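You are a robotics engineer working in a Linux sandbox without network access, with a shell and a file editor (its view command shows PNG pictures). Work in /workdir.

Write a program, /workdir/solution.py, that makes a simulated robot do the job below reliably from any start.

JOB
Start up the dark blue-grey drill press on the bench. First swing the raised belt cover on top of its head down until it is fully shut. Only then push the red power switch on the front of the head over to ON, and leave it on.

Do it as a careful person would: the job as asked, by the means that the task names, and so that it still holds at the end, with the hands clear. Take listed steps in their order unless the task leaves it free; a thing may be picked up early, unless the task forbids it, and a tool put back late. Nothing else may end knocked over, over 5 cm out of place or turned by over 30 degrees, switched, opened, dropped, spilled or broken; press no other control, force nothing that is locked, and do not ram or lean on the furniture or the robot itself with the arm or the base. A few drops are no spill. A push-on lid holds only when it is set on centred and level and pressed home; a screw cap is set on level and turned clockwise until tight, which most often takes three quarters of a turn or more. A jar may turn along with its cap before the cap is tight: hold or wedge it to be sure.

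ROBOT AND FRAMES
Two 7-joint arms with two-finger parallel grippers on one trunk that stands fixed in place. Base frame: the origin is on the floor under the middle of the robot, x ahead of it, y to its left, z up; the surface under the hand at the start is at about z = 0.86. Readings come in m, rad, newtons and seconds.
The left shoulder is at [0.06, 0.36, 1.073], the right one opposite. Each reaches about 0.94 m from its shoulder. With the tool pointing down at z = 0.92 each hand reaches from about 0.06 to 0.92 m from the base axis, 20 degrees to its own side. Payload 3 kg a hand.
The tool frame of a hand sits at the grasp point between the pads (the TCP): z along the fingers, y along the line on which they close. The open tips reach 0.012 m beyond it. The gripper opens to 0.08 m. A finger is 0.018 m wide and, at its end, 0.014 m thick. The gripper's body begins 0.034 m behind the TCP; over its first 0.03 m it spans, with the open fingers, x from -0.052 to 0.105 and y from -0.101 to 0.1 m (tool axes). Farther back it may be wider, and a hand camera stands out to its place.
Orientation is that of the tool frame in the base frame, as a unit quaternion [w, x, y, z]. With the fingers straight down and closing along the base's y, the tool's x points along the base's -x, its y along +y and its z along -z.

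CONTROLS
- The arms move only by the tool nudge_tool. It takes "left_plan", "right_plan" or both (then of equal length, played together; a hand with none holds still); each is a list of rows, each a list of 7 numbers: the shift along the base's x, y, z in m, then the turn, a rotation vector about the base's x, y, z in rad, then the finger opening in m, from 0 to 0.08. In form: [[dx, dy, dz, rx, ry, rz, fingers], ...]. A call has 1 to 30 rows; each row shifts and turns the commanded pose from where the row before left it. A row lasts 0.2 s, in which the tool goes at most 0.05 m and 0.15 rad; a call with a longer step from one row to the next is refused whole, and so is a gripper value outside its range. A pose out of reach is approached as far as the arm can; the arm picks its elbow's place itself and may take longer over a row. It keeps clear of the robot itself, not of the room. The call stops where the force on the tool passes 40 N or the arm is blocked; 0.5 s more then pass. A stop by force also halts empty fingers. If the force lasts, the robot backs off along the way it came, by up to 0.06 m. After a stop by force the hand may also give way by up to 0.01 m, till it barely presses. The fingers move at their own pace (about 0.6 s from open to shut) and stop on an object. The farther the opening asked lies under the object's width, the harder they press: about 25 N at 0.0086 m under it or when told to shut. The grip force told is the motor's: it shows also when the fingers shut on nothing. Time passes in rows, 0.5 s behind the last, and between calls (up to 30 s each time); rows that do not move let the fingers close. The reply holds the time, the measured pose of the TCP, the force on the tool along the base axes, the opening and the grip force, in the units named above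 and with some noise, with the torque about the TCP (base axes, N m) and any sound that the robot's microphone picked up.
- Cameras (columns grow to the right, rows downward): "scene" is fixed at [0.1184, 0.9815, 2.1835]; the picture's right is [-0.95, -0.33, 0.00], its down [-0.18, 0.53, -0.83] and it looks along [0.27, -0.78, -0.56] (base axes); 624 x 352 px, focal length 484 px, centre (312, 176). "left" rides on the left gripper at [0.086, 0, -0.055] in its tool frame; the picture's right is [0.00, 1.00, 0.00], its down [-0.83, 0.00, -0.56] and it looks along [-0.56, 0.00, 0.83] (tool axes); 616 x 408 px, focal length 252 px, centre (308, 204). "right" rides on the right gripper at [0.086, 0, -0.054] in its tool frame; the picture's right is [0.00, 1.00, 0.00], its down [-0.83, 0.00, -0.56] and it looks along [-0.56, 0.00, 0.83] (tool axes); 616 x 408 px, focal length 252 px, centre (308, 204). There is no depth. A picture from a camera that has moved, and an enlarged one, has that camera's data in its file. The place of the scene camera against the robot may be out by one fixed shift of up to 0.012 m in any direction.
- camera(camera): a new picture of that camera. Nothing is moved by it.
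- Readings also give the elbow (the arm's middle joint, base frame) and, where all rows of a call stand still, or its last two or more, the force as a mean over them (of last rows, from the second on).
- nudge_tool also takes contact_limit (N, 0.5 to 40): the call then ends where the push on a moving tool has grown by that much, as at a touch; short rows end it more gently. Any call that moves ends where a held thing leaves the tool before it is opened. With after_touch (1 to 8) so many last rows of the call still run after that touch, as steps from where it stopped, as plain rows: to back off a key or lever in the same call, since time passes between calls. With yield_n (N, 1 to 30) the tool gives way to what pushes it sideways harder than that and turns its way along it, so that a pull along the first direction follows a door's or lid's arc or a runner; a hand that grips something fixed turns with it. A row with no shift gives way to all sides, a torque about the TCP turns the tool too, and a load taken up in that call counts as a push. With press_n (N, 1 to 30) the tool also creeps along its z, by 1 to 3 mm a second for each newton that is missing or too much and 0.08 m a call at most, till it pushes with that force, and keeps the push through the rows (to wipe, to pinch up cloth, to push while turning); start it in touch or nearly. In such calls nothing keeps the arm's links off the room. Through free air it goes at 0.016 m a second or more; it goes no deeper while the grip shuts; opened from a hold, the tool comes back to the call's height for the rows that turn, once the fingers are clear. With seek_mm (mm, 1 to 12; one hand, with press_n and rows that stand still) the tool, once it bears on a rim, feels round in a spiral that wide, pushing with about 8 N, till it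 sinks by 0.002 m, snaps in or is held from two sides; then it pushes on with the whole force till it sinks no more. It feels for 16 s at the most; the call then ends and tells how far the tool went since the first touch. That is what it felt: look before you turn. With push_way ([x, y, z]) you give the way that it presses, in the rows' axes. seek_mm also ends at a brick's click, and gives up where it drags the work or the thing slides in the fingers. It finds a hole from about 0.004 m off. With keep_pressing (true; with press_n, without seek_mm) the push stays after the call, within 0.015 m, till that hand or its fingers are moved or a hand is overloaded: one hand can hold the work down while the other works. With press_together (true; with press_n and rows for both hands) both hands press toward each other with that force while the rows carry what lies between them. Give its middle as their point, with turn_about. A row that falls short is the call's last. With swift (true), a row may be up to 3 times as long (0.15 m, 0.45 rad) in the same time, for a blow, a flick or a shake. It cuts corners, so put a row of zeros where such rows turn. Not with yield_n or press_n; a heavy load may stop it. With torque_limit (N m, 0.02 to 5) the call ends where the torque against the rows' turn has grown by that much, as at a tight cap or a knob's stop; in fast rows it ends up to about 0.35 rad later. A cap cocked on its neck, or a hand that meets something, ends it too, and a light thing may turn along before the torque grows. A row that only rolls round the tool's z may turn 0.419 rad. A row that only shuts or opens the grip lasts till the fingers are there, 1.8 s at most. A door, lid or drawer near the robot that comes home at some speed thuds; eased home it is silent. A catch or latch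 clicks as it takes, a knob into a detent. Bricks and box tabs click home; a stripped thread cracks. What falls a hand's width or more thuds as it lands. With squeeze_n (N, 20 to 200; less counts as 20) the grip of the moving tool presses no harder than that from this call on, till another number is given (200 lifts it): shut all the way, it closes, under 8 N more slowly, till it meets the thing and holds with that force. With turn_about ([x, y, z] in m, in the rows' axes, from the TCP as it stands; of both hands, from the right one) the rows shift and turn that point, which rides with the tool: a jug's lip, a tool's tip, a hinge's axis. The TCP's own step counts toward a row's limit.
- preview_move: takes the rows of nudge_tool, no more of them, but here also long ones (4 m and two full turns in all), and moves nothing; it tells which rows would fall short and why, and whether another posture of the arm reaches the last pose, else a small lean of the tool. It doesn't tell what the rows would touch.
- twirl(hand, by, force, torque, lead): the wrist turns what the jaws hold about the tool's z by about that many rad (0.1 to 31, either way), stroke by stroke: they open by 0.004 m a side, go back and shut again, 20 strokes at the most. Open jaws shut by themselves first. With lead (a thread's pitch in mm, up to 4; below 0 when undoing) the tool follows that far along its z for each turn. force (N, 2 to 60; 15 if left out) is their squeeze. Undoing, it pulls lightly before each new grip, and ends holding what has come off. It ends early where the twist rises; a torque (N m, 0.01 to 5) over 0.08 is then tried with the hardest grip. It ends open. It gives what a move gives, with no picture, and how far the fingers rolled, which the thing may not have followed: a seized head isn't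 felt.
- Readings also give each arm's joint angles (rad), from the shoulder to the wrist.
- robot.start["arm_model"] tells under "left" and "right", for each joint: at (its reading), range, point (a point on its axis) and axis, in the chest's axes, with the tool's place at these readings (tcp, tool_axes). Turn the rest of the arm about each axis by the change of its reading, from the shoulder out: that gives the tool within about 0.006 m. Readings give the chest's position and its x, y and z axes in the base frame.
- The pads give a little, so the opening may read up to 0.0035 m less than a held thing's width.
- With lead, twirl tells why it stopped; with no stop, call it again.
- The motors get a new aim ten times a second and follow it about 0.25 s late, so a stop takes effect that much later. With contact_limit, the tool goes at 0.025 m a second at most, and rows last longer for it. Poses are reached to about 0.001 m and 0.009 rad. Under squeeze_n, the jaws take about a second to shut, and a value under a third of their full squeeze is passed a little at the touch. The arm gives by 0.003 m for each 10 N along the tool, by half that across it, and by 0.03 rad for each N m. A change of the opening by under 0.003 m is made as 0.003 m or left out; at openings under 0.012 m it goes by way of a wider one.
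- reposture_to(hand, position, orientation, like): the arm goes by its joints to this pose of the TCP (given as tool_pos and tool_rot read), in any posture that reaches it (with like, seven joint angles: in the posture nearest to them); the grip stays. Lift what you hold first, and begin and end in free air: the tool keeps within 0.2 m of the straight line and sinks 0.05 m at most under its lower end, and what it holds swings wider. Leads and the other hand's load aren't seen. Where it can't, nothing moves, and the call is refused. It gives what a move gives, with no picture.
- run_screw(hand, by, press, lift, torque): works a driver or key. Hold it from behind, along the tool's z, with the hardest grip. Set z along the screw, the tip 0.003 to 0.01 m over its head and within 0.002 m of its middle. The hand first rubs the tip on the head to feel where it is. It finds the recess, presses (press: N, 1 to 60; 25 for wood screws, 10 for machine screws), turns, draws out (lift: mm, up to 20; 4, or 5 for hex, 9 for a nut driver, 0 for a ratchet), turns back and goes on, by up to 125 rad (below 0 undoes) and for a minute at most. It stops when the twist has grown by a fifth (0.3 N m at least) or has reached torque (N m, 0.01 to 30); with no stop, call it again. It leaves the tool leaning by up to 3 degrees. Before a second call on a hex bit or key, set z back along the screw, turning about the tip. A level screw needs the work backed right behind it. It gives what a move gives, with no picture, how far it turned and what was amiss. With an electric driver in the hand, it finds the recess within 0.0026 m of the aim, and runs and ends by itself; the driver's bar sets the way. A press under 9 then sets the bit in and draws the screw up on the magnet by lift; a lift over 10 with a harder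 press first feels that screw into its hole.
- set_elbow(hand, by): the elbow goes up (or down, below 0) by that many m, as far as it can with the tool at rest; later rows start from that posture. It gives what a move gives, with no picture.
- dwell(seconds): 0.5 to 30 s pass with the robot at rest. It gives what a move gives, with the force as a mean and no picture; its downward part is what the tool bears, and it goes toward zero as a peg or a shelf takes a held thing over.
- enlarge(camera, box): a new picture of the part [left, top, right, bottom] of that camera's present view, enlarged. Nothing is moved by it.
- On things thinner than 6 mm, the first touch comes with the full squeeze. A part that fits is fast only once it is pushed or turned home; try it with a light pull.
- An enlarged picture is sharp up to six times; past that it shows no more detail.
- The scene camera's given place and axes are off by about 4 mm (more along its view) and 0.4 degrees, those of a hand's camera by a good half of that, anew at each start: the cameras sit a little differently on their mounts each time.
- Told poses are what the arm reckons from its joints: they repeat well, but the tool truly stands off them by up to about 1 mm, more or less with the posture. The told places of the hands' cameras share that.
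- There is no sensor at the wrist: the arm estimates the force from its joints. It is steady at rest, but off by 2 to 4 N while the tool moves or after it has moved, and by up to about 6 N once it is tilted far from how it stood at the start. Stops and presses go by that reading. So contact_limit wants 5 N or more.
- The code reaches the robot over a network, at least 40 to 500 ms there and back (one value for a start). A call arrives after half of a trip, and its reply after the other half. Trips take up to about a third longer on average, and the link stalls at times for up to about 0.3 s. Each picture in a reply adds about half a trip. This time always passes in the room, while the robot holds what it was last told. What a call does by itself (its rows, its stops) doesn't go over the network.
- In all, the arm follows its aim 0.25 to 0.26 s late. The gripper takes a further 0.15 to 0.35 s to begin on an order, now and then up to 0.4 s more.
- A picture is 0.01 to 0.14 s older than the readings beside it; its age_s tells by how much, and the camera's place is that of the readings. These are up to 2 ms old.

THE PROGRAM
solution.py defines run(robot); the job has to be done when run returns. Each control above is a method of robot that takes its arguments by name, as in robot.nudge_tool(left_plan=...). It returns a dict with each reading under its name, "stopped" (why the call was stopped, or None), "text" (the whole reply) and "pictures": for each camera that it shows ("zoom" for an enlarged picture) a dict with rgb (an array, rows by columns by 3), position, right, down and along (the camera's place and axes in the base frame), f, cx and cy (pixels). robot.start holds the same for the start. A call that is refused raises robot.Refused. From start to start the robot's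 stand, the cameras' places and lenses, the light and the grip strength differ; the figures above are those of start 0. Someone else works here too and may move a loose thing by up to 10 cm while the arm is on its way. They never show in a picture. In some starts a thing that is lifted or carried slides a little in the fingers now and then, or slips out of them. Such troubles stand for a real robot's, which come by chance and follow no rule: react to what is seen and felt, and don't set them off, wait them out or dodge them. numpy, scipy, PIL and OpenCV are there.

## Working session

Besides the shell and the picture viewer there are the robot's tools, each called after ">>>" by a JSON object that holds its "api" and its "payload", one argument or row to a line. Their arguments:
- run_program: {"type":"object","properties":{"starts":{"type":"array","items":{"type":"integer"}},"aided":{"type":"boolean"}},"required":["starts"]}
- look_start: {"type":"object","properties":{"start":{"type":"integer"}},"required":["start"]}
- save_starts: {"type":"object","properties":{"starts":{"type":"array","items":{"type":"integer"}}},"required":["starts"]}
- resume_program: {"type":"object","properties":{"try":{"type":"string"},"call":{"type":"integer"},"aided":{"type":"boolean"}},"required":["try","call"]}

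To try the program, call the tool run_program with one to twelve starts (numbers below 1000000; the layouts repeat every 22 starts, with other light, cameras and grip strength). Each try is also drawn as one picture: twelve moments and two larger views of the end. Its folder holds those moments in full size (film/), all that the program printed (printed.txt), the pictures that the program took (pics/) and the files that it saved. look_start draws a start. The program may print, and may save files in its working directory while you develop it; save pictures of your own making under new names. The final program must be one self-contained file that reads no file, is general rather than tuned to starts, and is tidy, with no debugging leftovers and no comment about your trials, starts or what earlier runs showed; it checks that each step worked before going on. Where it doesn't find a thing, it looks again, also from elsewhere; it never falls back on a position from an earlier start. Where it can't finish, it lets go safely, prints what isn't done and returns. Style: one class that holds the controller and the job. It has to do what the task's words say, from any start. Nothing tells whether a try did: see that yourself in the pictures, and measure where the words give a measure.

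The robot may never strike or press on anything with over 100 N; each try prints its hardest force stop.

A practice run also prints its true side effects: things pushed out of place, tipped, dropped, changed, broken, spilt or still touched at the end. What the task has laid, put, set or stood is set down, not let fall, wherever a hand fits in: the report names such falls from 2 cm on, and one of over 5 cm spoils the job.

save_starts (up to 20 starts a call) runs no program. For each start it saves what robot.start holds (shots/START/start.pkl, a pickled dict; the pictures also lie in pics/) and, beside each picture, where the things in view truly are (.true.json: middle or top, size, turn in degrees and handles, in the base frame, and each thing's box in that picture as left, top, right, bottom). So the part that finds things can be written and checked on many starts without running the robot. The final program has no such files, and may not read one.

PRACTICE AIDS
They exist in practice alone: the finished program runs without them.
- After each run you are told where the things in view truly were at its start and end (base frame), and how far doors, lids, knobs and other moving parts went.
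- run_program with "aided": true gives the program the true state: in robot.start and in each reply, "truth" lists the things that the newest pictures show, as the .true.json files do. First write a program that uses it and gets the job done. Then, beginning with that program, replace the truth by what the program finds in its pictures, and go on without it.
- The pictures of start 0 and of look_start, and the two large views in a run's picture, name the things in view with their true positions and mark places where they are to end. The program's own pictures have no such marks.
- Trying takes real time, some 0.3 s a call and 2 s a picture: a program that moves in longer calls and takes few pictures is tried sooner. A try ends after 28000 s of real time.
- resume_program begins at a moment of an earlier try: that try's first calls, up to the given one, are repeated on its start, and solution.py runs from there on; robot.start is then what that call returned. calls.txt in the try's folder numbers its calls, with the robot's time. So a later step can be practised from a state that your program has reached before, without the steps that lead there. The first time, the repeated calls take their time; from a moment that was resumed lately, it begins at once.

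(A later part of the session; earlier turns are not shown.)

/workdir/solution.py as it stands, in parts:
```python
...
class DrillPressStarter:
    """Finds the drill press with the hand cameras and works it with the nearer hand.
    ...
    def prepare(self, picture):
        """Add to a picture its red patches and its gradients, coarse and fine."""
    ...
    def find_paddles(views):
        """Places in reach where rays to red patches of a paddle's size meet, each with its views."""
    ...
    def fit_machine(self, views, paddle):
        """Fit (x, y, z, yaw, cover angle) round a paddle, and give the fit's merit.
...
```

View /workdir/dev/final_sheet.png

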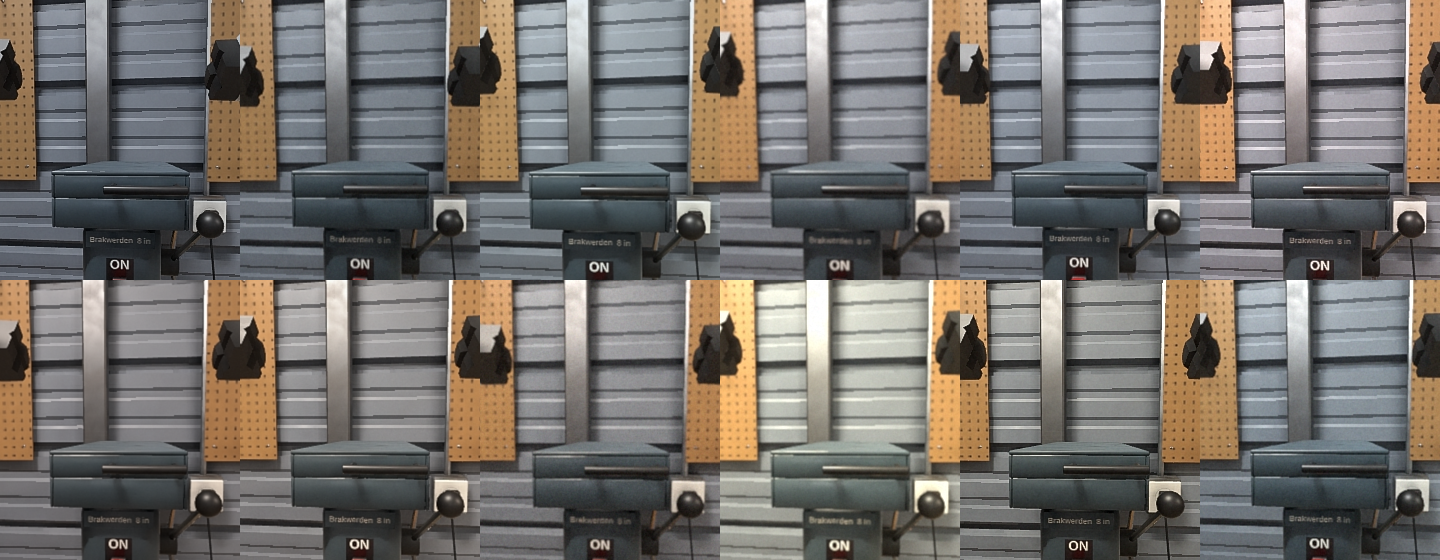

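>>> {"api": "run_program", "payload": {
  "starts": [8642,19753,40404,123457,262147,348913,654321,765433,888890,999983]
}}

```text
start 8642: the program ran to its end; ended at 79 s after 44 calls; force stops 0; side effects: none; picture: runs/019_start8642/film.png
truly, at the start (base frame, m): belt cover middle [0.755, -0.033, 1.53], turned to 60.0 degrees (shut 0.0, open 100.0); drill press switch middle [0.57, -0.095, 1.331], turned to -0.0 degrees (shut 0.0, open 50.0); drill press feed lever middle [0.67, -0.181, 1.33], turned to -0.0 degrees (shut 0.0, open 160.0); drill press chuck middle [0.635, -0.095, 1.212], turned to 0.0 degrees (shut 0.0, open 360.0); cup lid middle [0.471, -0.452, 1.032], turned -62.0 degrees; drill vise jaw middle [0.58, -0.095, 1.069], slid to -0.0 (shut 0.0, open 0.028); drill vise screw middle [0.503, -0.095, 1.07], turned to -0.0 degrees (shut 0.0, open 2520.0); table crank middle [0.77, -0.167, 1.068], turned to -0.0 degrees (shut -2160.0, open 720.0); drill press table middle [0.64, -0.095, 1.041], slid to 0.06 (shut 0.0, open 0.08); paper coffee cup middle [0.579, -0.256, 0.941], turned -62.0 degrees; paper coffee cup middle [0.471, -0.452, 0.941], turned -62.0 degrees; tape measure middle [0.539, 0.532, 0.895], turned -50.0 degrees
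truly, at the end (base frame, m): belt cover middle [0.755, -0.096, 1.47], turned to -0.0 degrees (shut 0.0, open 100.0); drill press switch middle [0.57, -0.095, 1.345], turned to 50.0 degrees (shut 0.0, open 50.0); drill press quill middle [0.635, -0.095, 1.302], slid to 0.0 (shut 0.0, open 0.07); drill press feed lever middle [0.67, -0.181, 1.33], turned to -0.0 degrees (shut 0.0, open 160.0); drill press chuck middle [0.635, -0.095, 1.212], turned to 73085.9 degrees (shut 0.0, open 360.0)
truly, parts that move: belt cover turns from 0 (shut) to 100 (open) degrees: 60 at the start, -0 to 60.1 on the way, -0 at the end; drill press switch turns from 0 (shut) to 50 (open) degrees: -0 at the start, -0 to 50 on the way, 50 at the end; drill press feed lever turns from 0 (shut) to 160 (open) degrees: -0 at the start, -0 to -0 on the way, -0 at the end; drill press chuck turns from 0 (shut) to 360 (open) degrees: 0 at the start, 0 to 73085.9 on the way, 73085.9 at the end; drill vise jaw slides from 0 (shut) to 28 (open) mm: -0 at the start, -0 to -0 on the way, -0 at the end; drill vise screw turns from 0 (shut) to 2520 (open) degrees: -0 at the start, -0 to -0 on the way, -0 at the end; table crank turns from -2160 (shut) to 720 (open) degrees: -0 at the start, -0 to -0 on the way, -0 at the end; drill press table slides from 0 (shut) to 80 (open) mm: 60 at the start, 60 to 60 on the way, 60 at the end
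Done: the belt cover is shut and the switch is ON.

start 19753: the program ran to its end; ended at 78 s after 43 calls; force stops 0; side effects: none; picture: runs/019_start19753/film.png
truly, at the start (base frame, m): belt cover middle [0.755, -0.033, 1.53], turned to 60.0 degrees (shut 0.0, open 100.0); drill press switch middle [0.57, -0.095, 1.331], turned to -0.0 degrees (shut 0.0, open 50.0); drill press feed lever middle [0.67, -0.181, 1.33], turned to -0.0 degrees (shut 0.0, open 160.0); drill press quill middle [0.635, -0.095, 1.303], slid to -0.0 (shut 0.0, open 0.07); drill press chuck middle [0.635, -0.095, 1.212], turned to 0.0 degrees (shut 0.0, open 360.0); cup lid middle [0.471, -0.452, 1.032], turned -62.0 degrees; drill vise jaw middle [0.58, -0.095, 1.069], slid to -0.0 (shut 0.0, open 0.028); drill vise screw middle [0.503, -0.095, 1.07], turned to -0.0 degrees (shut 0.0, open 2520.0); table crank middle [0.77, -0.167, 1.068], turned to -0.0 degrees (shut -2160.0, open 720.0); drill press table middle [0.64, -0.095, 1.041], slid to 0.06 (shut 0.0, open 0.08); paper coffee cup middle [0.579, -0.256, 0.941], turned -62.0 degrees; paper coffee cup middle [0.471, -0.452, 0.941], turned -62.0 degrees; tape measure middle [0.539, 0.532, 0.895], turned -50.0 degrees
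truly, at the end (base frame, m): belt cover middle [0.755, -0.096, 1.47], turned to -0.0 degrees (shut 0.0, open 100.0); drill press switch middle [0.57, -0.095, 1.345], turned to 49.9 degrees (shut 0.0, open 50.0); drill press quill middle [0.635, -0.095, 1.302], slid to 0.0 (shut 0.0, open 0.07); drill press feed lever middle [0.67, -0.181, 1.33], turned to -0.0 degrees (shut 0.0, open 160.0); drill press chuck middle [0.635, -0.095, 1.212], turned to 74664.2 degrees (shut 0.0, open 360.0)
truly, parts that move: belt cover turns from 0 (shut) to 100 (open) degrees: 60 at the start, -0 to 60.9 on the way, -0 at the end; drill press switch turns from 0 (shut) to 50 (open) degrees: -0 at the start, -0 to 49.9 on the way, 49.9 at the end; drill press feed lever turns from 0 (shut) to 160 (open) degrees: -0 at the start, -0 to -0 on the way, -0 at the end; drill press quill slides from 0 (shut) to 70 (open) mm: -0 at the start, -0 to -0 on the way, 0 at the end; drill press chuck turns from 0 (shut) to 360 (open) degrees: 0 at the start, 0 to 74664.2 on the way, 74664.2 at the end; drill vise jaw slides from 0 (shut) to 28 (open) mm: -0 at the start, -0 to -0 on the way, -0 at the end; drill vise screw turns from 0 (shut) to 2520 (open) degrees: -0 at the start, -0 to -0 on the way, -0 at the end; table crank turns from -2160 (shut) to 720 (open) degrees: -0 at the start, -0 to -0 on the way, -0 at the end
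Done: the belt cover is shut and the switch is ON.

start 40404: the program ran to its end; ended at 87 s after 44 calls; force stops 0; side effects: none; picture: runs/019_start40404/film.png
truly, at the start (base frame, m): belt cover middle [0.805, -0.033, 1.53], turned to 60.0 degrees (shut 0.0, open 100.0); drill press switch middle [0.62, -0.095, 1.331], turned to -0.0 degrees (shut 0.0, open 50.0); drill press feed lever middle [0.72, -0.181, 1.33], turned to -0.0 degrees (shut 0.0, open 160.0); drill press quill middle [0.685, -0.095, 1.303], slid to -0.0 (shut 0.0, open 0.07); cup lid middle [0.521, -0.452, 1.032], turned -62.0 degrees; drill press chuck middle [0.685, -0.095, 1.212], turned to 0.0 degrees (shut 0.0, open 360.0); drill vise screw middle [0.553, -0.095, 1.07], turned to -0.0 degrees (shut 0.0, open 2520.0); drill vise jaw middle [0.63, -0.095, 1.069], slid to -0.0 (shut 0.0, open 0.028); paper coffee cup middle [0.521, -0.452, 0.941], turned -62.0 degrees; paper coffee cup middle [0.629, -0.256, 0.941], turned -62.0 degrees; drill press table middle [0.69, -0.095, 1.041], slid to 0.06 (shut 0.0, open 0.08); table crank middle [0.82, -0.167, 1.068], turned to -0.0 degrees (shut -2160.0, open 720.0); tape measure middle [0.589, 0.532, 0.895], turned -50.0 degrees
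truly, at the end (base frame, m): belt cover middle [0.805, -0.096, 1.47], turned to -0.0 degrees (shut 0.0, open 100.0); drill press switch middle [0.62, -0.095, 1.345], turned to 49.9 degrees (shut 0.0, open 50.0); drill press quill middle [0.685, -0.095, 1.302], slid to 0.0 (shut 0.0, open 0.07); drill press feed lever middle [0.72, -0.181, 1.33], turned to -0.0 degrees (shut 0.0, open 160.0); drill press chuck middle [0.685, -0.095, 1.212], turned to 82292.2 degrees (shut 0.0, open 360.0)
truly, parts that move: belt cover turns from 0 (shut) to 100 (open) degrees: 60 at the start, -0 to 60.4 on the way, -0 at the end; drill press switch turns from 0 (shut) to 50 (open) degrees: -0 at the start, -0 to 49.9 on the way, 49.9 at the end; drill press feed lever turns from 0 (shut) to 160 (open) degrees: -0 at the start, -0 to -0 on the way, -0 at the end; drill press quill slides from 0 (shut) to 70 (open) mm: -0 at the start, -0 to -0 on the way, 0 at the end; drill press chuck turns from 0 (shut) to 360 (open) degrees: 0 at the start, 0 to 82292.2 on the way, 82292.2 at the end; drill vise screw turns from 0 (shut) to 2520 (open) degrees: -0 at the start, -0 to -0 on the way, -0 at the end; drill vise jaw slides from 0 (shut) to 28 (open) mm: -0 at the start, -0 to -0 on the way, -0 at the end; drill press table slides from 0 (shut) to 80 (open) mm: 60 at the start, 60 to 60 on the way, 60 at the end
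Done: the belt cover is shut and the switch is ON.

start 123457: the program ran to its end; ended at 76 s after 43 calls; force stops 0; side effects: none; picture: runs/019_start123457/film.png
truly, at the start (base frame, m): belt cover middle [0.755, -0.033, 1.53], turned to 60.0 degrees (shut 0.0, open 100.0); drill press switch middle [0.57, -0.095, 1.331], turned to -0.0 degrees (shut 0.0, open 50.0); drill press feed lever middle [0.67, -0.181, 1.33], turned to -0.0 degrees (shut 0.0, open 160.0); drill press quill middle [0.635, -0.095, 1.303], slid to -0.0 (shut 0.0, open 0.07); drill press chuck middle [0.635, -0.095, 1.212], turned to 0.0 degrees (shut 0.0, open 360.0); cup lid middle [0.471, -0.452, 1.032], turned -62.0 degrees; drill vise jaw middle [0.58, -0.095, 1.069], slid to -0.0 (shut 0.0, open 0.028); drill vise screw middle [0.503, -0.095, 1.07], turned to -0.0 degrees (shut 0.0, open 2520.0); table crank middle [0.77, -0.167, 1.068], turned to -0.0 degrees (shut -2160.0, open 720.0); drill press table middle [0.64, -0.095, 1.041], slid to 0.06 (shut 0.0, open 0.08); paper coffee cup middle [0.579, -0.256, 0.941], turned -62.0 degrees; paper coffee cup middle [0.471, -0.452, 0.941], turned -62.0 degrees; tape measure middle [0.539, 0.532, 0.895], turned -50.0 degrees
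truly, at the end (base frame, m): belt cover middle [0.755, -0.096, 1.47], turned to -0.0 degrees (shut 0.0, open 100.0); drill press switch middle [0.57, -0.095, 1.345], turned to 50.0 degrees (shut 0.0, open 50.0); drill press quill middle [0.635, -0.095, 1.302], slid to 0.0 (shut 0.0, open 0.07); drill press feed lever middle [0.67, -0.181, 1.33], turned to -0.0 degrees (shut 0.0, open 160.0); drill press chuck middle [0.635, -0.095, 1.212], turned to 72559.9 degrees (shut 0.0, open 360.0)
truly, parts that move: belt cover turns from 0 (shut) to 100 (open) degrees: 60 at the start, -0 to 60.1 on the way, -0 at the end; drill press switch turns from 0 (shut) to 50 (open) degrees: -0 at the start, -0 to 50 on the way, 50 at the end; drill press feed lever turns from 0 (shut) to 160 (open) degrees: -0 at the start, -0 to -0 on the way, -0 at the end; drill press quill slides from 0 (shut) to 70 (open) mm: -0 at the start, -0 to -0 on the way, 0 at the end; drill press chuck turns from 0 (shut) to 360 (open) degrees: 0 at the start, 0 to 72559.9 on the way, 72559.9 at the end; drill vise jaw slides from 0 (shut) to 28 (open) mm: -0 at the start, -0 to -0 on the way, -0 at the end; drill vise screw turns from 0 (shut) to 2520 (open) degrees: -0 at the start, -0 to -0 on the way, -0 at the end; table crank turns from -2160 (shut) to 720 (open) degrees: -0 at the start, -0 to -0 on the way, -0 at the end
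Done: the belt cover is shut and the switch is ON.

start 262147: the program ran to its end; ended at 79 s after 43 calls; force stops 0; side effects: none; picture: runs/019_start262147/film.png
truly, at the start (base frame, m): belt cover middle [0.755, -0.033, 1.53], turned to 60.0 degrees (shut 0.0, open 100.0); drill press switch middle [0.57, -0.095, 1.331], turned to -0.0 degrees (shut 0.0, open 50.0); drill press feed lever middle [0.67, -0.181, 1.33], turned to -0.0 degrees (shut 0.0, open 160.0); drill press quill middle [0.635, -0.095, 1.303], slid to -0.0 (shut 0.0, open 0.07); drill press chuck middle [0.635, -0.095, 1.212], turned to 0.0 degrees (shut 0.0, open 360.0); cup lid middle [0.471, -0.452, 1.032], turned -62.0 degrees; drill vise jaw middle [0.58, -0.095, 1.069], slid to -0.0 (shut 0.0, open 0.028); drill vise screw middle [0.503, -0.095, 1.07], turned to -0.0 degrees (shut 0.0, open 2520.0); table crank middle [0.77, -0.167, 1.068], turned to -0.0 degrees (shut -2160.0, open 720.0); drill press table middle [0.64, -0.095, 1.041], slid to 0.06 (shut 0.0, open 0.08); paper coffee cup middle [0.579, -0.256, 0.941], turned -62.0 degrees; paper coffee cup middle [0.471, -0.452, 0.941], turned -62.0 degrees; tape measure middle [0.539, 0.532, 0.895], turned -50.0 degrees
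truly, at the end (base frame, m): belt cover middle [0.755, -0.096, 1.47], turned to -0.0 degrees (shut 0.0, open 100.0); drill press switch middle [0.57, -0.095, 1.345], turned to 50.0 degrees (shut 0.0, open 50.0); drill press quill middle [0.635, -0.095, 1.302], slid to 0.0 (shut 0.0, open 0.07); drill press feed lever middle [0.67, -0.181, 1.33], turned to -0.0 degrees (shut 0.0, open 160.0); drill press chuck middle [0.635, -0.095, 1.212], turned to 77820.6 degrees (shut 0.0, open 360.0)
truly, parts that move: belt cover turns from 0 (shut) to 100 (open) degrees: 60 at the start, -0 to 60.1 on the way, -0 at the end; drill press switch turns from 0 (shut) to 50 (open) degrees: -0 at the start, -0 to 50 on the way, 50 at the end; drill press feed lever turns from 0 (shut) to 160 (open) degrees: -0 at the start, -0 to -0 on the way, -0 at the end; drill press quill slides from 0 (shut) to 70 (open) mm: -0 at the start, -0 to -0 on the way, 0 at the end; drill press chuck turns from 0 (shut) to 360 (open) degrees: 0 at the start, 0 to 77820.6 on the way, 77820.6 at the end; drill vise jaw slides from 0 (shut) to 28 (open) mm: -0 at the start, -0 to -0 on the way, -0 at the end; drill vise screw turns from 0 (shut) to 2520 (open) degrees: -0 at the start, -0 to -0 on the way, -0 at the end; table crank turns from -2160 (shut) to 720 (open) degrees: -0 at the start, -0 to -0 on the way, -0 at the end
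Done: the belt cover is shut and the switch is ON.

start 348913: the program ran to its end; ended at 75 s after 43 calls; force stops 0; side effects: none; picture: runs/019_start348913/film.png
truly, at the start (base frame, m): belt cover middle [0.755, -0.033, 1.53], turned to 60.0 degrees (shut 0.0, open 100.0); drill press switch middle [0.57, -0.095, 1.331], turned to -0.0 degrees (shut 0.0, open 50.0); drill press feed lever middle [0.67, -0.181, 1.33], turned to -0.0 degrees (shut 0.0, open 160.0); drill press chuck middle [0.635, -0.095, 1.212], turned to 0.0 degrees (shut 0.0, open 360.0); cup lid middle [0.471, -0.452, 1.032], turned -62.0 degrees; drill vise jaw middle [0.58, -0.095, 1.069], slid to -0.0 (shut 0.0, open 0.028); drill vise screw middle [0.503, -0.095, 1.07], turned to -0.0 degrees (shut 0.0, open 2520.0); table crank middle [0.77, -0.167, 1.068], turned to -0.0 degrees (shut -2160.0, open 720.0); drill press table middle [0.64, -0.095, 1.041], slid to 0.06 (shut 0.0, open 0.08); paper coffee cup middle [0.579, -0.256, 0.941], turned -62.0 degrees; paper coffee cup middle [0.471, -0.452, 0.941], turned -62.0 degrees; tape measure middle [0.539, 0.532, 0.895], turned -50.0 degrees
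truly, at the end (base frame, m): belt cover middle [0.755, -0.096, 1.47], turned to -0.0 degrees (shut 0.0, open 100.0); drill press switch middle [0.57, -0.095, 1.345], turned to 49.9 degrees (shut 0.0, open 50.0); drill press quill middle [0.635, -0.095, 1.302], slid to 0.0 (shut 0.0, open 0.07); drill press feed lever middle [0.67, -0.181, 1.33], turned to -0.0 degrees (shut 0.0, open 160.0); drill press chuck middle [0.635, -0.095, 1.212], turned to 69469.2 degrees (shut 0.0, open 360.0)
truly, parts that move: belt cover turns from 0 (shut) to 100 (open) degrees: 60 at the start, -0 to 60 on the way, -0 at the end; drill press switch turns from 0 (shut) to 50 (open) degrees: -0 at the start, -0 to 49.9 on the way, 49.9 at the end; drill press feed lever turns from 0 (shut) to 160 (open) degrees: -0 at the start, -0 to -0 on the way, -0 at the end; drill press chuck turns from 0 (shut) to 360 (open) degrees: 0 at the start, 0 to 69469.2 on the way, 69469.2 at the end; drill vise jaw slides from 0 (shut) to 28 (open) mm: -0 at the start, -0 to -0 on the way, -0 at the end; drill vise screw turns from 0 (shut) to 2520 (open) degrees: -0 at the start, -0 to -0 on the way, -0 at the end; table crank turns from -2160 (shut) to 720 (open) degrees: -0 at the start, -0 to -0 on the way, -0 at the end; drill press table slides from 0 (shut) to 80 (open) mm: 60 at the start, 60 to 60 on the way, 60 at the end
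Done: the belt cover is shut and the switch is ON.

start 654321: the program ran to its end; ended at 87 s after 43 calls; force stops 0; side effects: none; picture: runs/019_start654321/film.png
truly, at the start (base frame, m): belt cover middle [0.755, -0.033, 1.53], turned to 60.0 degrees (shut 0.0, open 100.0); drill press switch middle [0.57, -0.095, 1.331], turned to -0.0 degrees (shut 0.0, open 50.0); drill press feed lever middle [0.67, -0.181, 1.33], turned to -0.0 degrees (shut 0.0, open 160.0); drill press quill middle [0.635, -0.095, 1.303], slid to -0.0 (shut 0.0, open 0.07); drill press chuck middle [0.635, -0.095, 1.212], turned to 0.0 degrees (shut 0.0, open 360.0); cup lid middle [0.471, -0.452, 1.032], turned -62.0 degrees; drill vise jaw middle [0.58, -0.095, 1.069], slid to -0.0 (shut 0.0, open 0.028); drill vise screw middle [0.503, -0.095, 1.07], turned to -0.0 degrees (shut 0.0, open 2520.0); table crank middle [0.77, -0.167, 1.068], turned to -0.0 degrees (shut -2160.0, open 720.0); drill press table middle [0.64, -0.095, 1.041], slid to 0.06 (shut 0.0, open 0.08); paper coffee cup middle [0.579, -0.256, 0.941], turned -62.0 degrees; paper coffee cup middle [0.471, -0.452, 0.941], turned -62.0 degrees; tape measure middle [0.539, 0.532, 0.895], turned -50.0 degrees
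truly, at the end (base frame, m): belt cover middle [0.755, -0.096, 1.47], turned to -0.0 degrees (shut 0.0, open 100.0); drill press switch middle [0.57, -0.095, 1.345], turned to 49.9 degrees (shut 0.0, open 50.0); drill press quill middle [0.635, -0.095, 1.302], slid to 0.0 (shut 0.0, open 0.07); drill press feed lever middle [0.67, -0.181, 1.33], turned to -0.0 degrees (shut 0.0, open 160.0); drill press chuck middle [0.635, -0.095, 1.212], turned to 86566.6 degrees (shut 0.0, open 360.0)
truly, parts that move: belt cover turns from 0 (shut) to 100 (open) degrees: 60 at the start, -0 to 60 on the way, -0 at the end; drill press switch turns from 0 (shut) to 50 (open) degrees: -0 at the start, -0 to 49.9 on the way, 49.9 at the end; drill press feed lever turns from 0 (shut) to 160 (open) degrees: -0 at the start, -0 to -0 on the way, -0 at the end; drill press quill slides from 0 (shut) to 70 (open) mm: -0 at the start, -0 to -0 on the way, 0 at the end; drill press chuck turns from 0 (shut) to 360 (open) degrees: 0 at the start, 0 to 86566.6 on the way, 86566.6 at the end; drill vise jaw slides from 0 (shut) to 28 (open) mm: -0 at the start, -0 to -0 on the way, -0 at the end; drill vise screw turns from 0 (shut) to 2520 (open) degrees: -0 at the start, -0 to -0 on the way, -0 at the end; table crank turns from -2160 (shut) to 720 (open) degrees: -0 at the start, -0 to -0 on the way, -0 at the end
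Done: the belt cover is shut and the switch is ON.

start 765433: the program ran to its end; ended at 82 s after 43 calls; force stops 0; side effects: none; picture: runs/019_start765433/film.png
truly, at the start (base frame, m): belt cover middle [0.755, -0.083, 1.53], turned to 60.0 degrees (shut 0.0, open 100.0); drill press switch middle [0.57, -0.145, 1.331], turned to -0.0 degrees (shut 0.0, open 50.0); drill press feed lever middle [0.67, -0.231, 1.33], turned to -0.0 degrees (shut 0.0, open 160.0); drill press quill middle [0.635, -0.145, 1.303], slid to -0.0 (shut 0.0, open 0.07); drill press chuck middle [0.635, -0.145, 1.212], turned to 0.0 degrees (shut 0.0, open 360.0); cup lid middle [0.471, -0.502, 1.032], turned -62.0 degrees; drill vise screw middle [0.503, -0.145, 1.07], turned to -0.0 degrees (shut 0.0, open 2520.0); drill vise jaw middle [0.58, -0.145, 1.069], slid to -0.0 (shut 0.0, open 0.028); drill press table middle [0.64, -0.145, 1.041], slid to 0.06 (shut 0.0, open 0.08); paper coffee cup middle [0.579, -0.306, 0.941], turned -62.0 degrees; paper coffee cup middle [0.471, -0.502, 0.941], turned -62.0 degrees; table crank middle [0.77, -0.217, 1.068], turned to -0.0 degrees (shut -2160.0, open 720.0); tape measure middle [0.539, 0.482, 0.895], turned -50.0 degrees
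truly, at the end (base frame, m): belt cover middle [0.755, -0.146, 1.47], turned to -0.0 degrees (shut 0.0, open 100.0); drill press switch middle [0.57, -0.145, 1.345], turned to 50.0 degrees (shut 0.0, open 50.0); drill press quill middle [0.635, -0.145, 1.302], slid to 0.0 (shut 0.0, open 0.07); drill press feed lever middle [0.67, -0.231, 1.33], turned to -0.0 degrees (shut 0.0, open 160.0); drill press chuck middle [0.635, -0.145, 1.212], turned to 83081.4 degrees (shut 0.0, open 360.0)
truly, parts that move: belt cover turns from 0 (shut) to 100 (open) degrees: 60 at the start, -0 to 60 on the way, -0 at the end; drill press switch turns from 0 (shut) to 50 (open) degrees: -0 at the start, -0 to 50 on the way, 50 at the end; drill press feed lever turns from 0 (shut) to 160 (open) degrees: -0 at the start, -0 to -0 on the way, -0 at the end; drill press quill slides from 0 (shut) to 70 (open) mm: -0 at the start, -0 to -0 on the way, 0 at the end; drill press chuck turns from 0 (shut) to 360 (open) degrees: 0 at the start, 0 to 83081.4 on the way, 83081.4 at the end; drill vise screw turns from 0 (shut) to 2520 (open) degrees: -0 at the start, -0 to -0 on the way, -0 at the end; drill vise jaw slides from 0 (shut) to 28 (open) mm: -0 at the start, -0 to -0 on the way, -0 at the end; drill press table slides from 0 (shut) to 80 (open) mm: 60 at the start, 60 to 60 on the way, 60 at the end
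Done: the belt cover is shut and the switch is ON.

start 888890: the program ran to its end; ended at 77 s after 43 calls; force stops 0; side effects: none; picture: runs/019_start888890/film.png
truly, at the start (base frame, m): belt cover middle [0.755, -0.033, 1.53], turned to 60.0 degrees (shut 0.0, open 100.0); drill press switch middle [0.57, -0.095, 1.331], turned to -0.0 degrees (shut 0.0, open 50.0); drill press feed lever middle [0.67, -0.181, 1.33], turned to -0.0 degrees (shut 0.0, open 160.0); drill press quill middle [0.635, -0.095, 1.303], slid to -0.0 (shut 0.0, open 0.07); drill press chuck middle [0.635, -0.095, 1.212], turned to 0.0 degrees (shut 0.0, open 360.0); cup lid middle [0.471, -0.452, 1.032], turned -62.0 degrees; drill vise jaw middle [0.58, -0.095, 1.069], slid to -0.0 (shut 0.0, open 0.028); drill vise screw middle [0.503, -0.095, 1.07], turned to -0.0 degrees (shut 0.0, open 2520.0); table crank middle [0.77, -0.167, 1.068], turned to -0.0 degrees (shut -2160.0, open 720.0); drill press table middle [0.64, -0.095, 1.041], slid to 0.06 (shut 0.0, open 0.08); paper coffee cup middle [0.579, -0.256, 0.941], turned -62.0 degrees; paper coffee cup middle [0.471, -0.452, 0.941], turned -62.0 degrees; tape measure middle [0.539, 0.532, 0.895], turned -50.0 degrees
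truly, at the end (base frame, m): belt cover middle [0.755, -0.096, 1.47], turned to -0.0 degrees (shut 0.0, open 100.0); drill press switch middle [0.57, -0.095, 1.345], turned to 49.9 degrees (shut 0.0, open 50.0); drill press quill middle [0.635, -0.095, 1.302], slid to 0.0 (shut 0.0, open 0.07); drill press feed lever middle [0.67, -0.181, 1.33], turned to -0.0 degrees (shut 0.0, open 160.0); drill press chuck middle [0.635, -0.095, 1.212], turned to 71968.0 degrees (shut 0.0, open 360.0)
truly, parts that move: belt cover turns from 0 (shut) to 100 (open) degrees: 60 at the start, -0 to 61.1 on the way, -0 at the end; drill press switch turns from 0 (shut) to 50 (open) degrees: -0 at the start, -0 to 49.9 on the way, 49.9 at the end; drill press feed lever turns from 0 (shut) to 160 (open) degrees: -0 at the start, -0 to -0 on the way, -0 at the end; drill press quill slides from 0 (shut) to 70 (open) mm: -0 at the start, -0 to -0 on the way, 0 at the end; drill press chuck turns from 0 (shut) to 360 (open) degrees: 0 at the start, 0 to 71968 on the way, 71968 at the end; drill vise jaw slides from 0 (shut) to 28 (open) mm: -0 at the start, -0 to -0 on the way, -0 at the end; drill vise screw turns from 0 (shut) to 2520 (open) degrees: -0 at the start, -0 to -0 on the way, -0 at the end; table crank turns from -2160 (shut) to 720 (open) degrees: -0 at the start, -0 to -0 on the way, -0 at the end
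Done: the belt cover is shut and the switch is ON.

start 999983: the program ran to its end; ended at 83 s after 43 calls; force stops 0; side effects: none; picture: runs/019_start999983/film.png
truly, at the start (base frame, m): belt cover middle [0.755, -0.033, 1.53], turned to 60.0 degrees (shut 0.0, open 100.0); drill press switch middle [0.57, -0.095, 1.331], turned to -0.0 degrees (shut 0.0, open 50.0); drill press feed lever middle [0.67, -0.181, 1.33], turned to -0.0 degrees (shut 0.0, open 160.0); drill press quill middle [0.635, -0.095, 1.303], slid to -0.0 (shut 0.0, open 0.07); drill press chuck middle [0.635, -0.095, 1.212], turned to 0.0 degrees (shut 0.0, open 360.0); cup lid middle [0.471, -0.452, 1.032], turned -62.0 degrees; drill vise jaw middle [0.58, -0.095, 1.069], slid to -0.0 (shut 0.0, open 0.028); drill vise screw middle [0.503, -0.095, 1.07], turned to -0.0 degrees (shut 0.0, open 2520.0); table crank middle [0.77, -0.167, 1.068], turned to -0.0 degrees (shut -2160.0, open 720.0); drill press table middle [0.64, -0.095, 1.041], slid to 0.06 (shut 0.0, open 0.08); paper coffee cup middle [0.579, -0.256, 0.941], turned -62.0 degrees; paper coffee cup middle [0.471, -0.452, 0.941], turned -62.0 degrees; tape measure middle [0.539, 0.532, 0.895], turned -50.0 degrees
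truly, at the end (base frame, m): belt cover middle [0.755, -0.096, 1.47], turned to -0.0 degrees (shut 0.0, open 100.0); drill press switch middle [0.57, -0.095, 1.345], turned to 50.0 degrees (shut 0.0, open 50.0); drill press quill middle [0.635, -0.095, 1.302], slid to 0.0 (shut 0.0, open 0.07); drill press feed lever middle [0.67, -0.181, 1.33], turned to -0.0 degrees (shut 0.0, open 160.0); drill press chuck middle [0.635, -0.095, 1.212], turned to 81240.1 degrees (shut 0.0, open 360.0)
truly, parts that move: belt cover turns from 0 (shut) to 100 (open) degrees: 60 at the start, -0 to 60.7 on the way, -0 at the end; drill press switch turns from 0 (shut) to 50 (open) degrees: -0 at the start, -0 to 50 on the way, 50 at the end; drill press feed lever turns from 0 (shut) to 160 (open) degrees: -0 at the start, -0 to -0 on the way, -0 at the end; drill press quill slides from 0 (shut) to 70 (open) mm: -0 at the start, -0 to -0 on the way, 0 at the end; drill press chuck turns from 0 (shut) to 360 (open) degrees: 0 at the start, 0 to 81240.1 on the way, 81240.1 at the end; drill vise jaw slides from 0 (shut) to 28 (open) mm: -0 at the start, -0 to -0 on the way, -0 at the end; drill vise screw turns from 0 (shut) to 2520 (open) degrees: -0 at the start, -0 to -0 on the way, -0 at the end; table crank turns from -2160 (shut) to 720 (open) degrees: -0 at the start, -0 to -0 on the way, -0 at the end
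Done: the belt cover is shut and the switch is ON.
```

```bash
cd /workdir; cat > dev/margins.py <<'EOF'
import sys,glob,json,numpy as np
sys.path.insert(0,'/workdir')
from PIL import Image
import solution
S=solution.DrillPressStarter.__new__(solution.DrillPressStarter)
def load(p):
    j=json.load(open(p[:-4]+'.json'))
    v={k:(np.array(j[k]) if isinstance(j[k],list) else j[k]) for k in j}
    v['rgb']=np.array(Image.open(p).convert('RGB'))
    return S.prepare(v)
for d in sorted(glob.glob('/workdir/runs/01[89]_start*')):
    ps=[p for p in sorted(glob.glob(d+'/pics/*.png')) if '/000_' not in p]
    out=[]
    for g in (ps[:2],ps[2:5],ps[5:8],ps[8:11]):
        vs=[load(p) for p in g]
        fits=sorted([(*S.fit_machine(w,p),p) for p,w in S.find_paddles(vs)],key=lambda f:-f[1])
        f,m,p=fits[0]
        out.append(f"m{m:.2f} a{np.degrees(f[4]):5.1f} dz{1000*(p[2]-f[2]):5.1f}")
    print(d.split('_')[-1].ljust(12),len(ps),' | '.join(out))
EOF
python3 dev/margins.py; cmp solution.py runs/018_start449/solution.py && echo same
```

```text
start1004    11 m0.94 a 57.5 dz -6.0 | m1.19 a 59.6 dz -5.2 | m1.27 a -0.2 dz -4.3 | m1.26 a -0.1 dz 12.0
start110     11 m1.01 a 58.9 dz -7.5 | m1.12 a 59.9 dz -5.0 | m1.12 a  0.1 dz -4.8 | m1.13 a  0.1 dz 11.0
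start111     11 m0.97 a 60.0 dz -6.5 | m1.29 a 61.1 dz -8.5 | m1.26 a  0.4 dz -7.2 | m1.28 a -0.0 dz  8.0
start112     11 m0.99 a 58.6 dz -6.0 | m1.09 a 60.4 dz -6.3 | m1.11 a  0.3 dz -6.0 | m1.17 a  0.3 dz 10.0
start2206    11 m1.02 a 58.6 dz -5.5 | m1.07 a 59.5 dz -4.2 | m1.06 a -1.9 dz -5.0 | m1.10 a -0.2 dz 12.3
start223     11 m1.06 a 59.9 dz -8.5 | m1.29 a 60.2 dz -7.0 | m1.27 a  0.2 dz -6.0 | m1.26 a  0.2 dz  9.2
start31337   11 m0.87 a 59.1 dz -7.2 | m1.14 a 59.9 dz -4.8 | m1.17 a  0.2 dz -4.3 | m1.15 a  0.2 dz 12.0
start334     11 m0.96 a 59.8 dz -6.5 | m1.23 a 60.4 dz -6.0 | m1.25 a  0.2 dz -5.2 | m1.21 a  0.4 dz 10.5
start449     11 m0.96 a 58.9 dz -6.5 | m1.01 a 59.1 dz -4.5 | m1.02 a -0.1 dz -4.0 | m1.02 a -0.2 dz 12.0
start500021  11 m0.86 a 59.5 dz -7.7 | m1.18 a 60.4 dz -6.0 | m1.12 a  0.1 dz -6.2 | m1.18 a  0.1 dz  8.7
start556     11 m1.13 a 60.4 dz -6.5 | m1.33 a 60.1 dz -8.2 | m1.29 a  0.2 dz -8.0 | m1.26 a -1.4 dz  9.2
start77777   11 m0.95 a 60.8 dz -6.2 | m1.24 a 60.1 dz -7.3 | m1.20 a -0.1 dz -7.0 | m1.19 a  0.4 dz 10.0
start123457  11 m0.96 a 59.8 dz -5.0 | m1.21 a 60.5 dz -6.3 | m1.24 a  0.2 dz -5.7 | m1.28 a  0.4 dz  9.5
start19753   11 m1.08 a 58.8 dz -5.7 | m1.21 a 59.9 dz -6.0 | m1.24 a -0.2 dz -6.0 | m1.23 a -0.1 dz 10.5
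start262147  11 m1.00 a 59.8 dz -5.7 | m1.21 a 60.5 dz -6.0 | m1.26 a  0.4 dz -5.3 | m1.26 a  0.4 dz 10.2
start348913  11 m0.96 a 60.1 dz -6.3 | m1.10 a 59.9 dz -6.5 | m1.09 a  0.1 dz -5.5 | m1.07 a  0.1 dz 10.7
start40404   11 m1.00 a 59.4 dz -8.5 | m1.25 a 59.9 dz-10.2 | m1.23 a -0.1 dz -8.5 | m1.29 a  0.2 dz  8.0
start654321  11 m0.86 a 58.0 dz -9.0 | m1.17 a 60.3 dz -6.5 | m1.13 a  0.2 dz -6.2 | m1.17 a  0.1 dz  9.5
start765433  11 m1.15 a 60.5 dz -6.2 | m1.33 a 60.1 dz -6.2 | m1.33 a -1.5 dz -5.2 | m1.35 a -0.1 dz 10.0
start8642    11 m0.95 a 59.2 dz -6.2 | m1.11 a 59.9 dz -5.5 | m1.15 a  0.1 dz -5.2 | m1.15 a  0.1 dz 11.0
start888890  11 m0.79 a 57.5 dz -8.0 | m1.10 a 60.1 dz -5.8 | m1.12 a  0.2 dz -5.5 | m1.14 a  0.2 dz  9.7
start999983  11 m0.87 a 57.8 dz -8.0 | m1.19 a 60.5 dz -5.3 | m1.13 a  0.4 dz -5.0 | m1.14 a  0.1 dz 10.0
same
```

```bash
cd /workdir; paste runs/019_start19753/calls.txt runs/019_start8642/calls.txt runs/019_start40404/calls.txt | sed -n 12,44p; grep -c "^class " solution.py; wc -l solution.py; cmp solution.py runs/019_start8642/solution.py && echo same
```

```text
12 17.8 s nudge_tool	12 18.4 s nudge_tool	12 20.1 s nudge_tool
13 17.9 s camera	13 18.5 s camera	13 20.3 s camera
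14 20.6 s nudge_tool	14 21.3 s nudge_tool	14 23.3 s nudge_tool
15 21.4 s nudge_tool	15 22.1 s nudge_tool	15 24.2 s nudge_tool
16 25.6 s nudge_tool	16 26.2 s nudge_tool	16 28.3 s nudge_tool
17 28.7 s nudge_tool	17 29.2 s nudge_tool	17 30.9 s nudge_tool
18 29.9 s nudge_tool	18 30.4 s nudge_tool	18 32.2 s nudge_tool
19 34.9 s nudge_tool	19 35.5 s nudge_tool	19 37.3 s nudge_tool
20 36.3 s nudge_tool	20 36.9 s nudge_tool	20 39.0 s nudge_tool
21 42.6 s nudge_tool	21 42.1 s nudge_tool	21 46.2 s nudge_tool
22 44.9 s nudge_tool	22 44.0 s nudge_tool	22 48.4 s nudge_tool
23 46.8 s nudge_tool	23 45.8 s nudge_tool	23 50.4 s nudge_tool
24 48.2 s nudge_tool	24 47.4 s nudge_tool	24 52.1 s nudge_tool
25 52.4 s nudge_tool	25 51.6 s nudge_tool	25 53.6 s nudge_tool
26 52.5 s camera	26 51.8 s camera	26 58.0 s nudge_tool
27 54.3 s nudge_tool	27 53.5 s nudge_tool	27 58.2 s camera
28 54.4 s camera	28 53.6 s camera	28 60.1 s nudge_tool
29 56.1 s nudge_tool	29 55.4 s nudge_tool	29 60.3 s camera
30 56.2 s camera	30 55.5 s camera	30 62.4 s nudge_tool
31 59.1 s nudge_tool	31 58.5 s nudge_tool	31 62.6 s camera
32 59.9 s nudge_tool	32 59.3 s nudge_tool	32 65.7 s nudge_tool
33 64.1 s nudge_tool	33 63.6 s nudge_tool	33 66.6 s nudge_tool
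34 68.1 s nudge_tool	34 67.0 s nudge_tool	34 71.0 s nudge_tool
35 69.7 s nudge_tool	35 69.0 s nudge_tool	35 75.3 s nudge_tool
36 70.5 s nudge_tool	36 70.6 s nudge_tool	36 77.0 s nudge_tool
37 71.9 s nudge_tool	37 71.5 s nudge_tool	37 78.0 s nudge_tool
38 74.3 s nudge_tool	38 72.9 s nudge_tool	38 79.5 s nudge_tool
39 74.4 s camera	39 75.3 s nudge_tool	39 82.0 s nudge_tool
40 76.1 s nudge_tool	40 75.5 s camera	40 82.3 s camera
41 76.2 s camera	41 77.2 s nudge_tool	41 84.1 s nudge_tool
42 78.1 s nudge_tool	42 77.3 s camera	42 84.4 s camera
43 78.2 s camera	43 79.0 s nudge_tool	43 86.2 s nudge_tool
	44 79.1 s camera	44 86.5 s camera
1
394 solution.py
same
```

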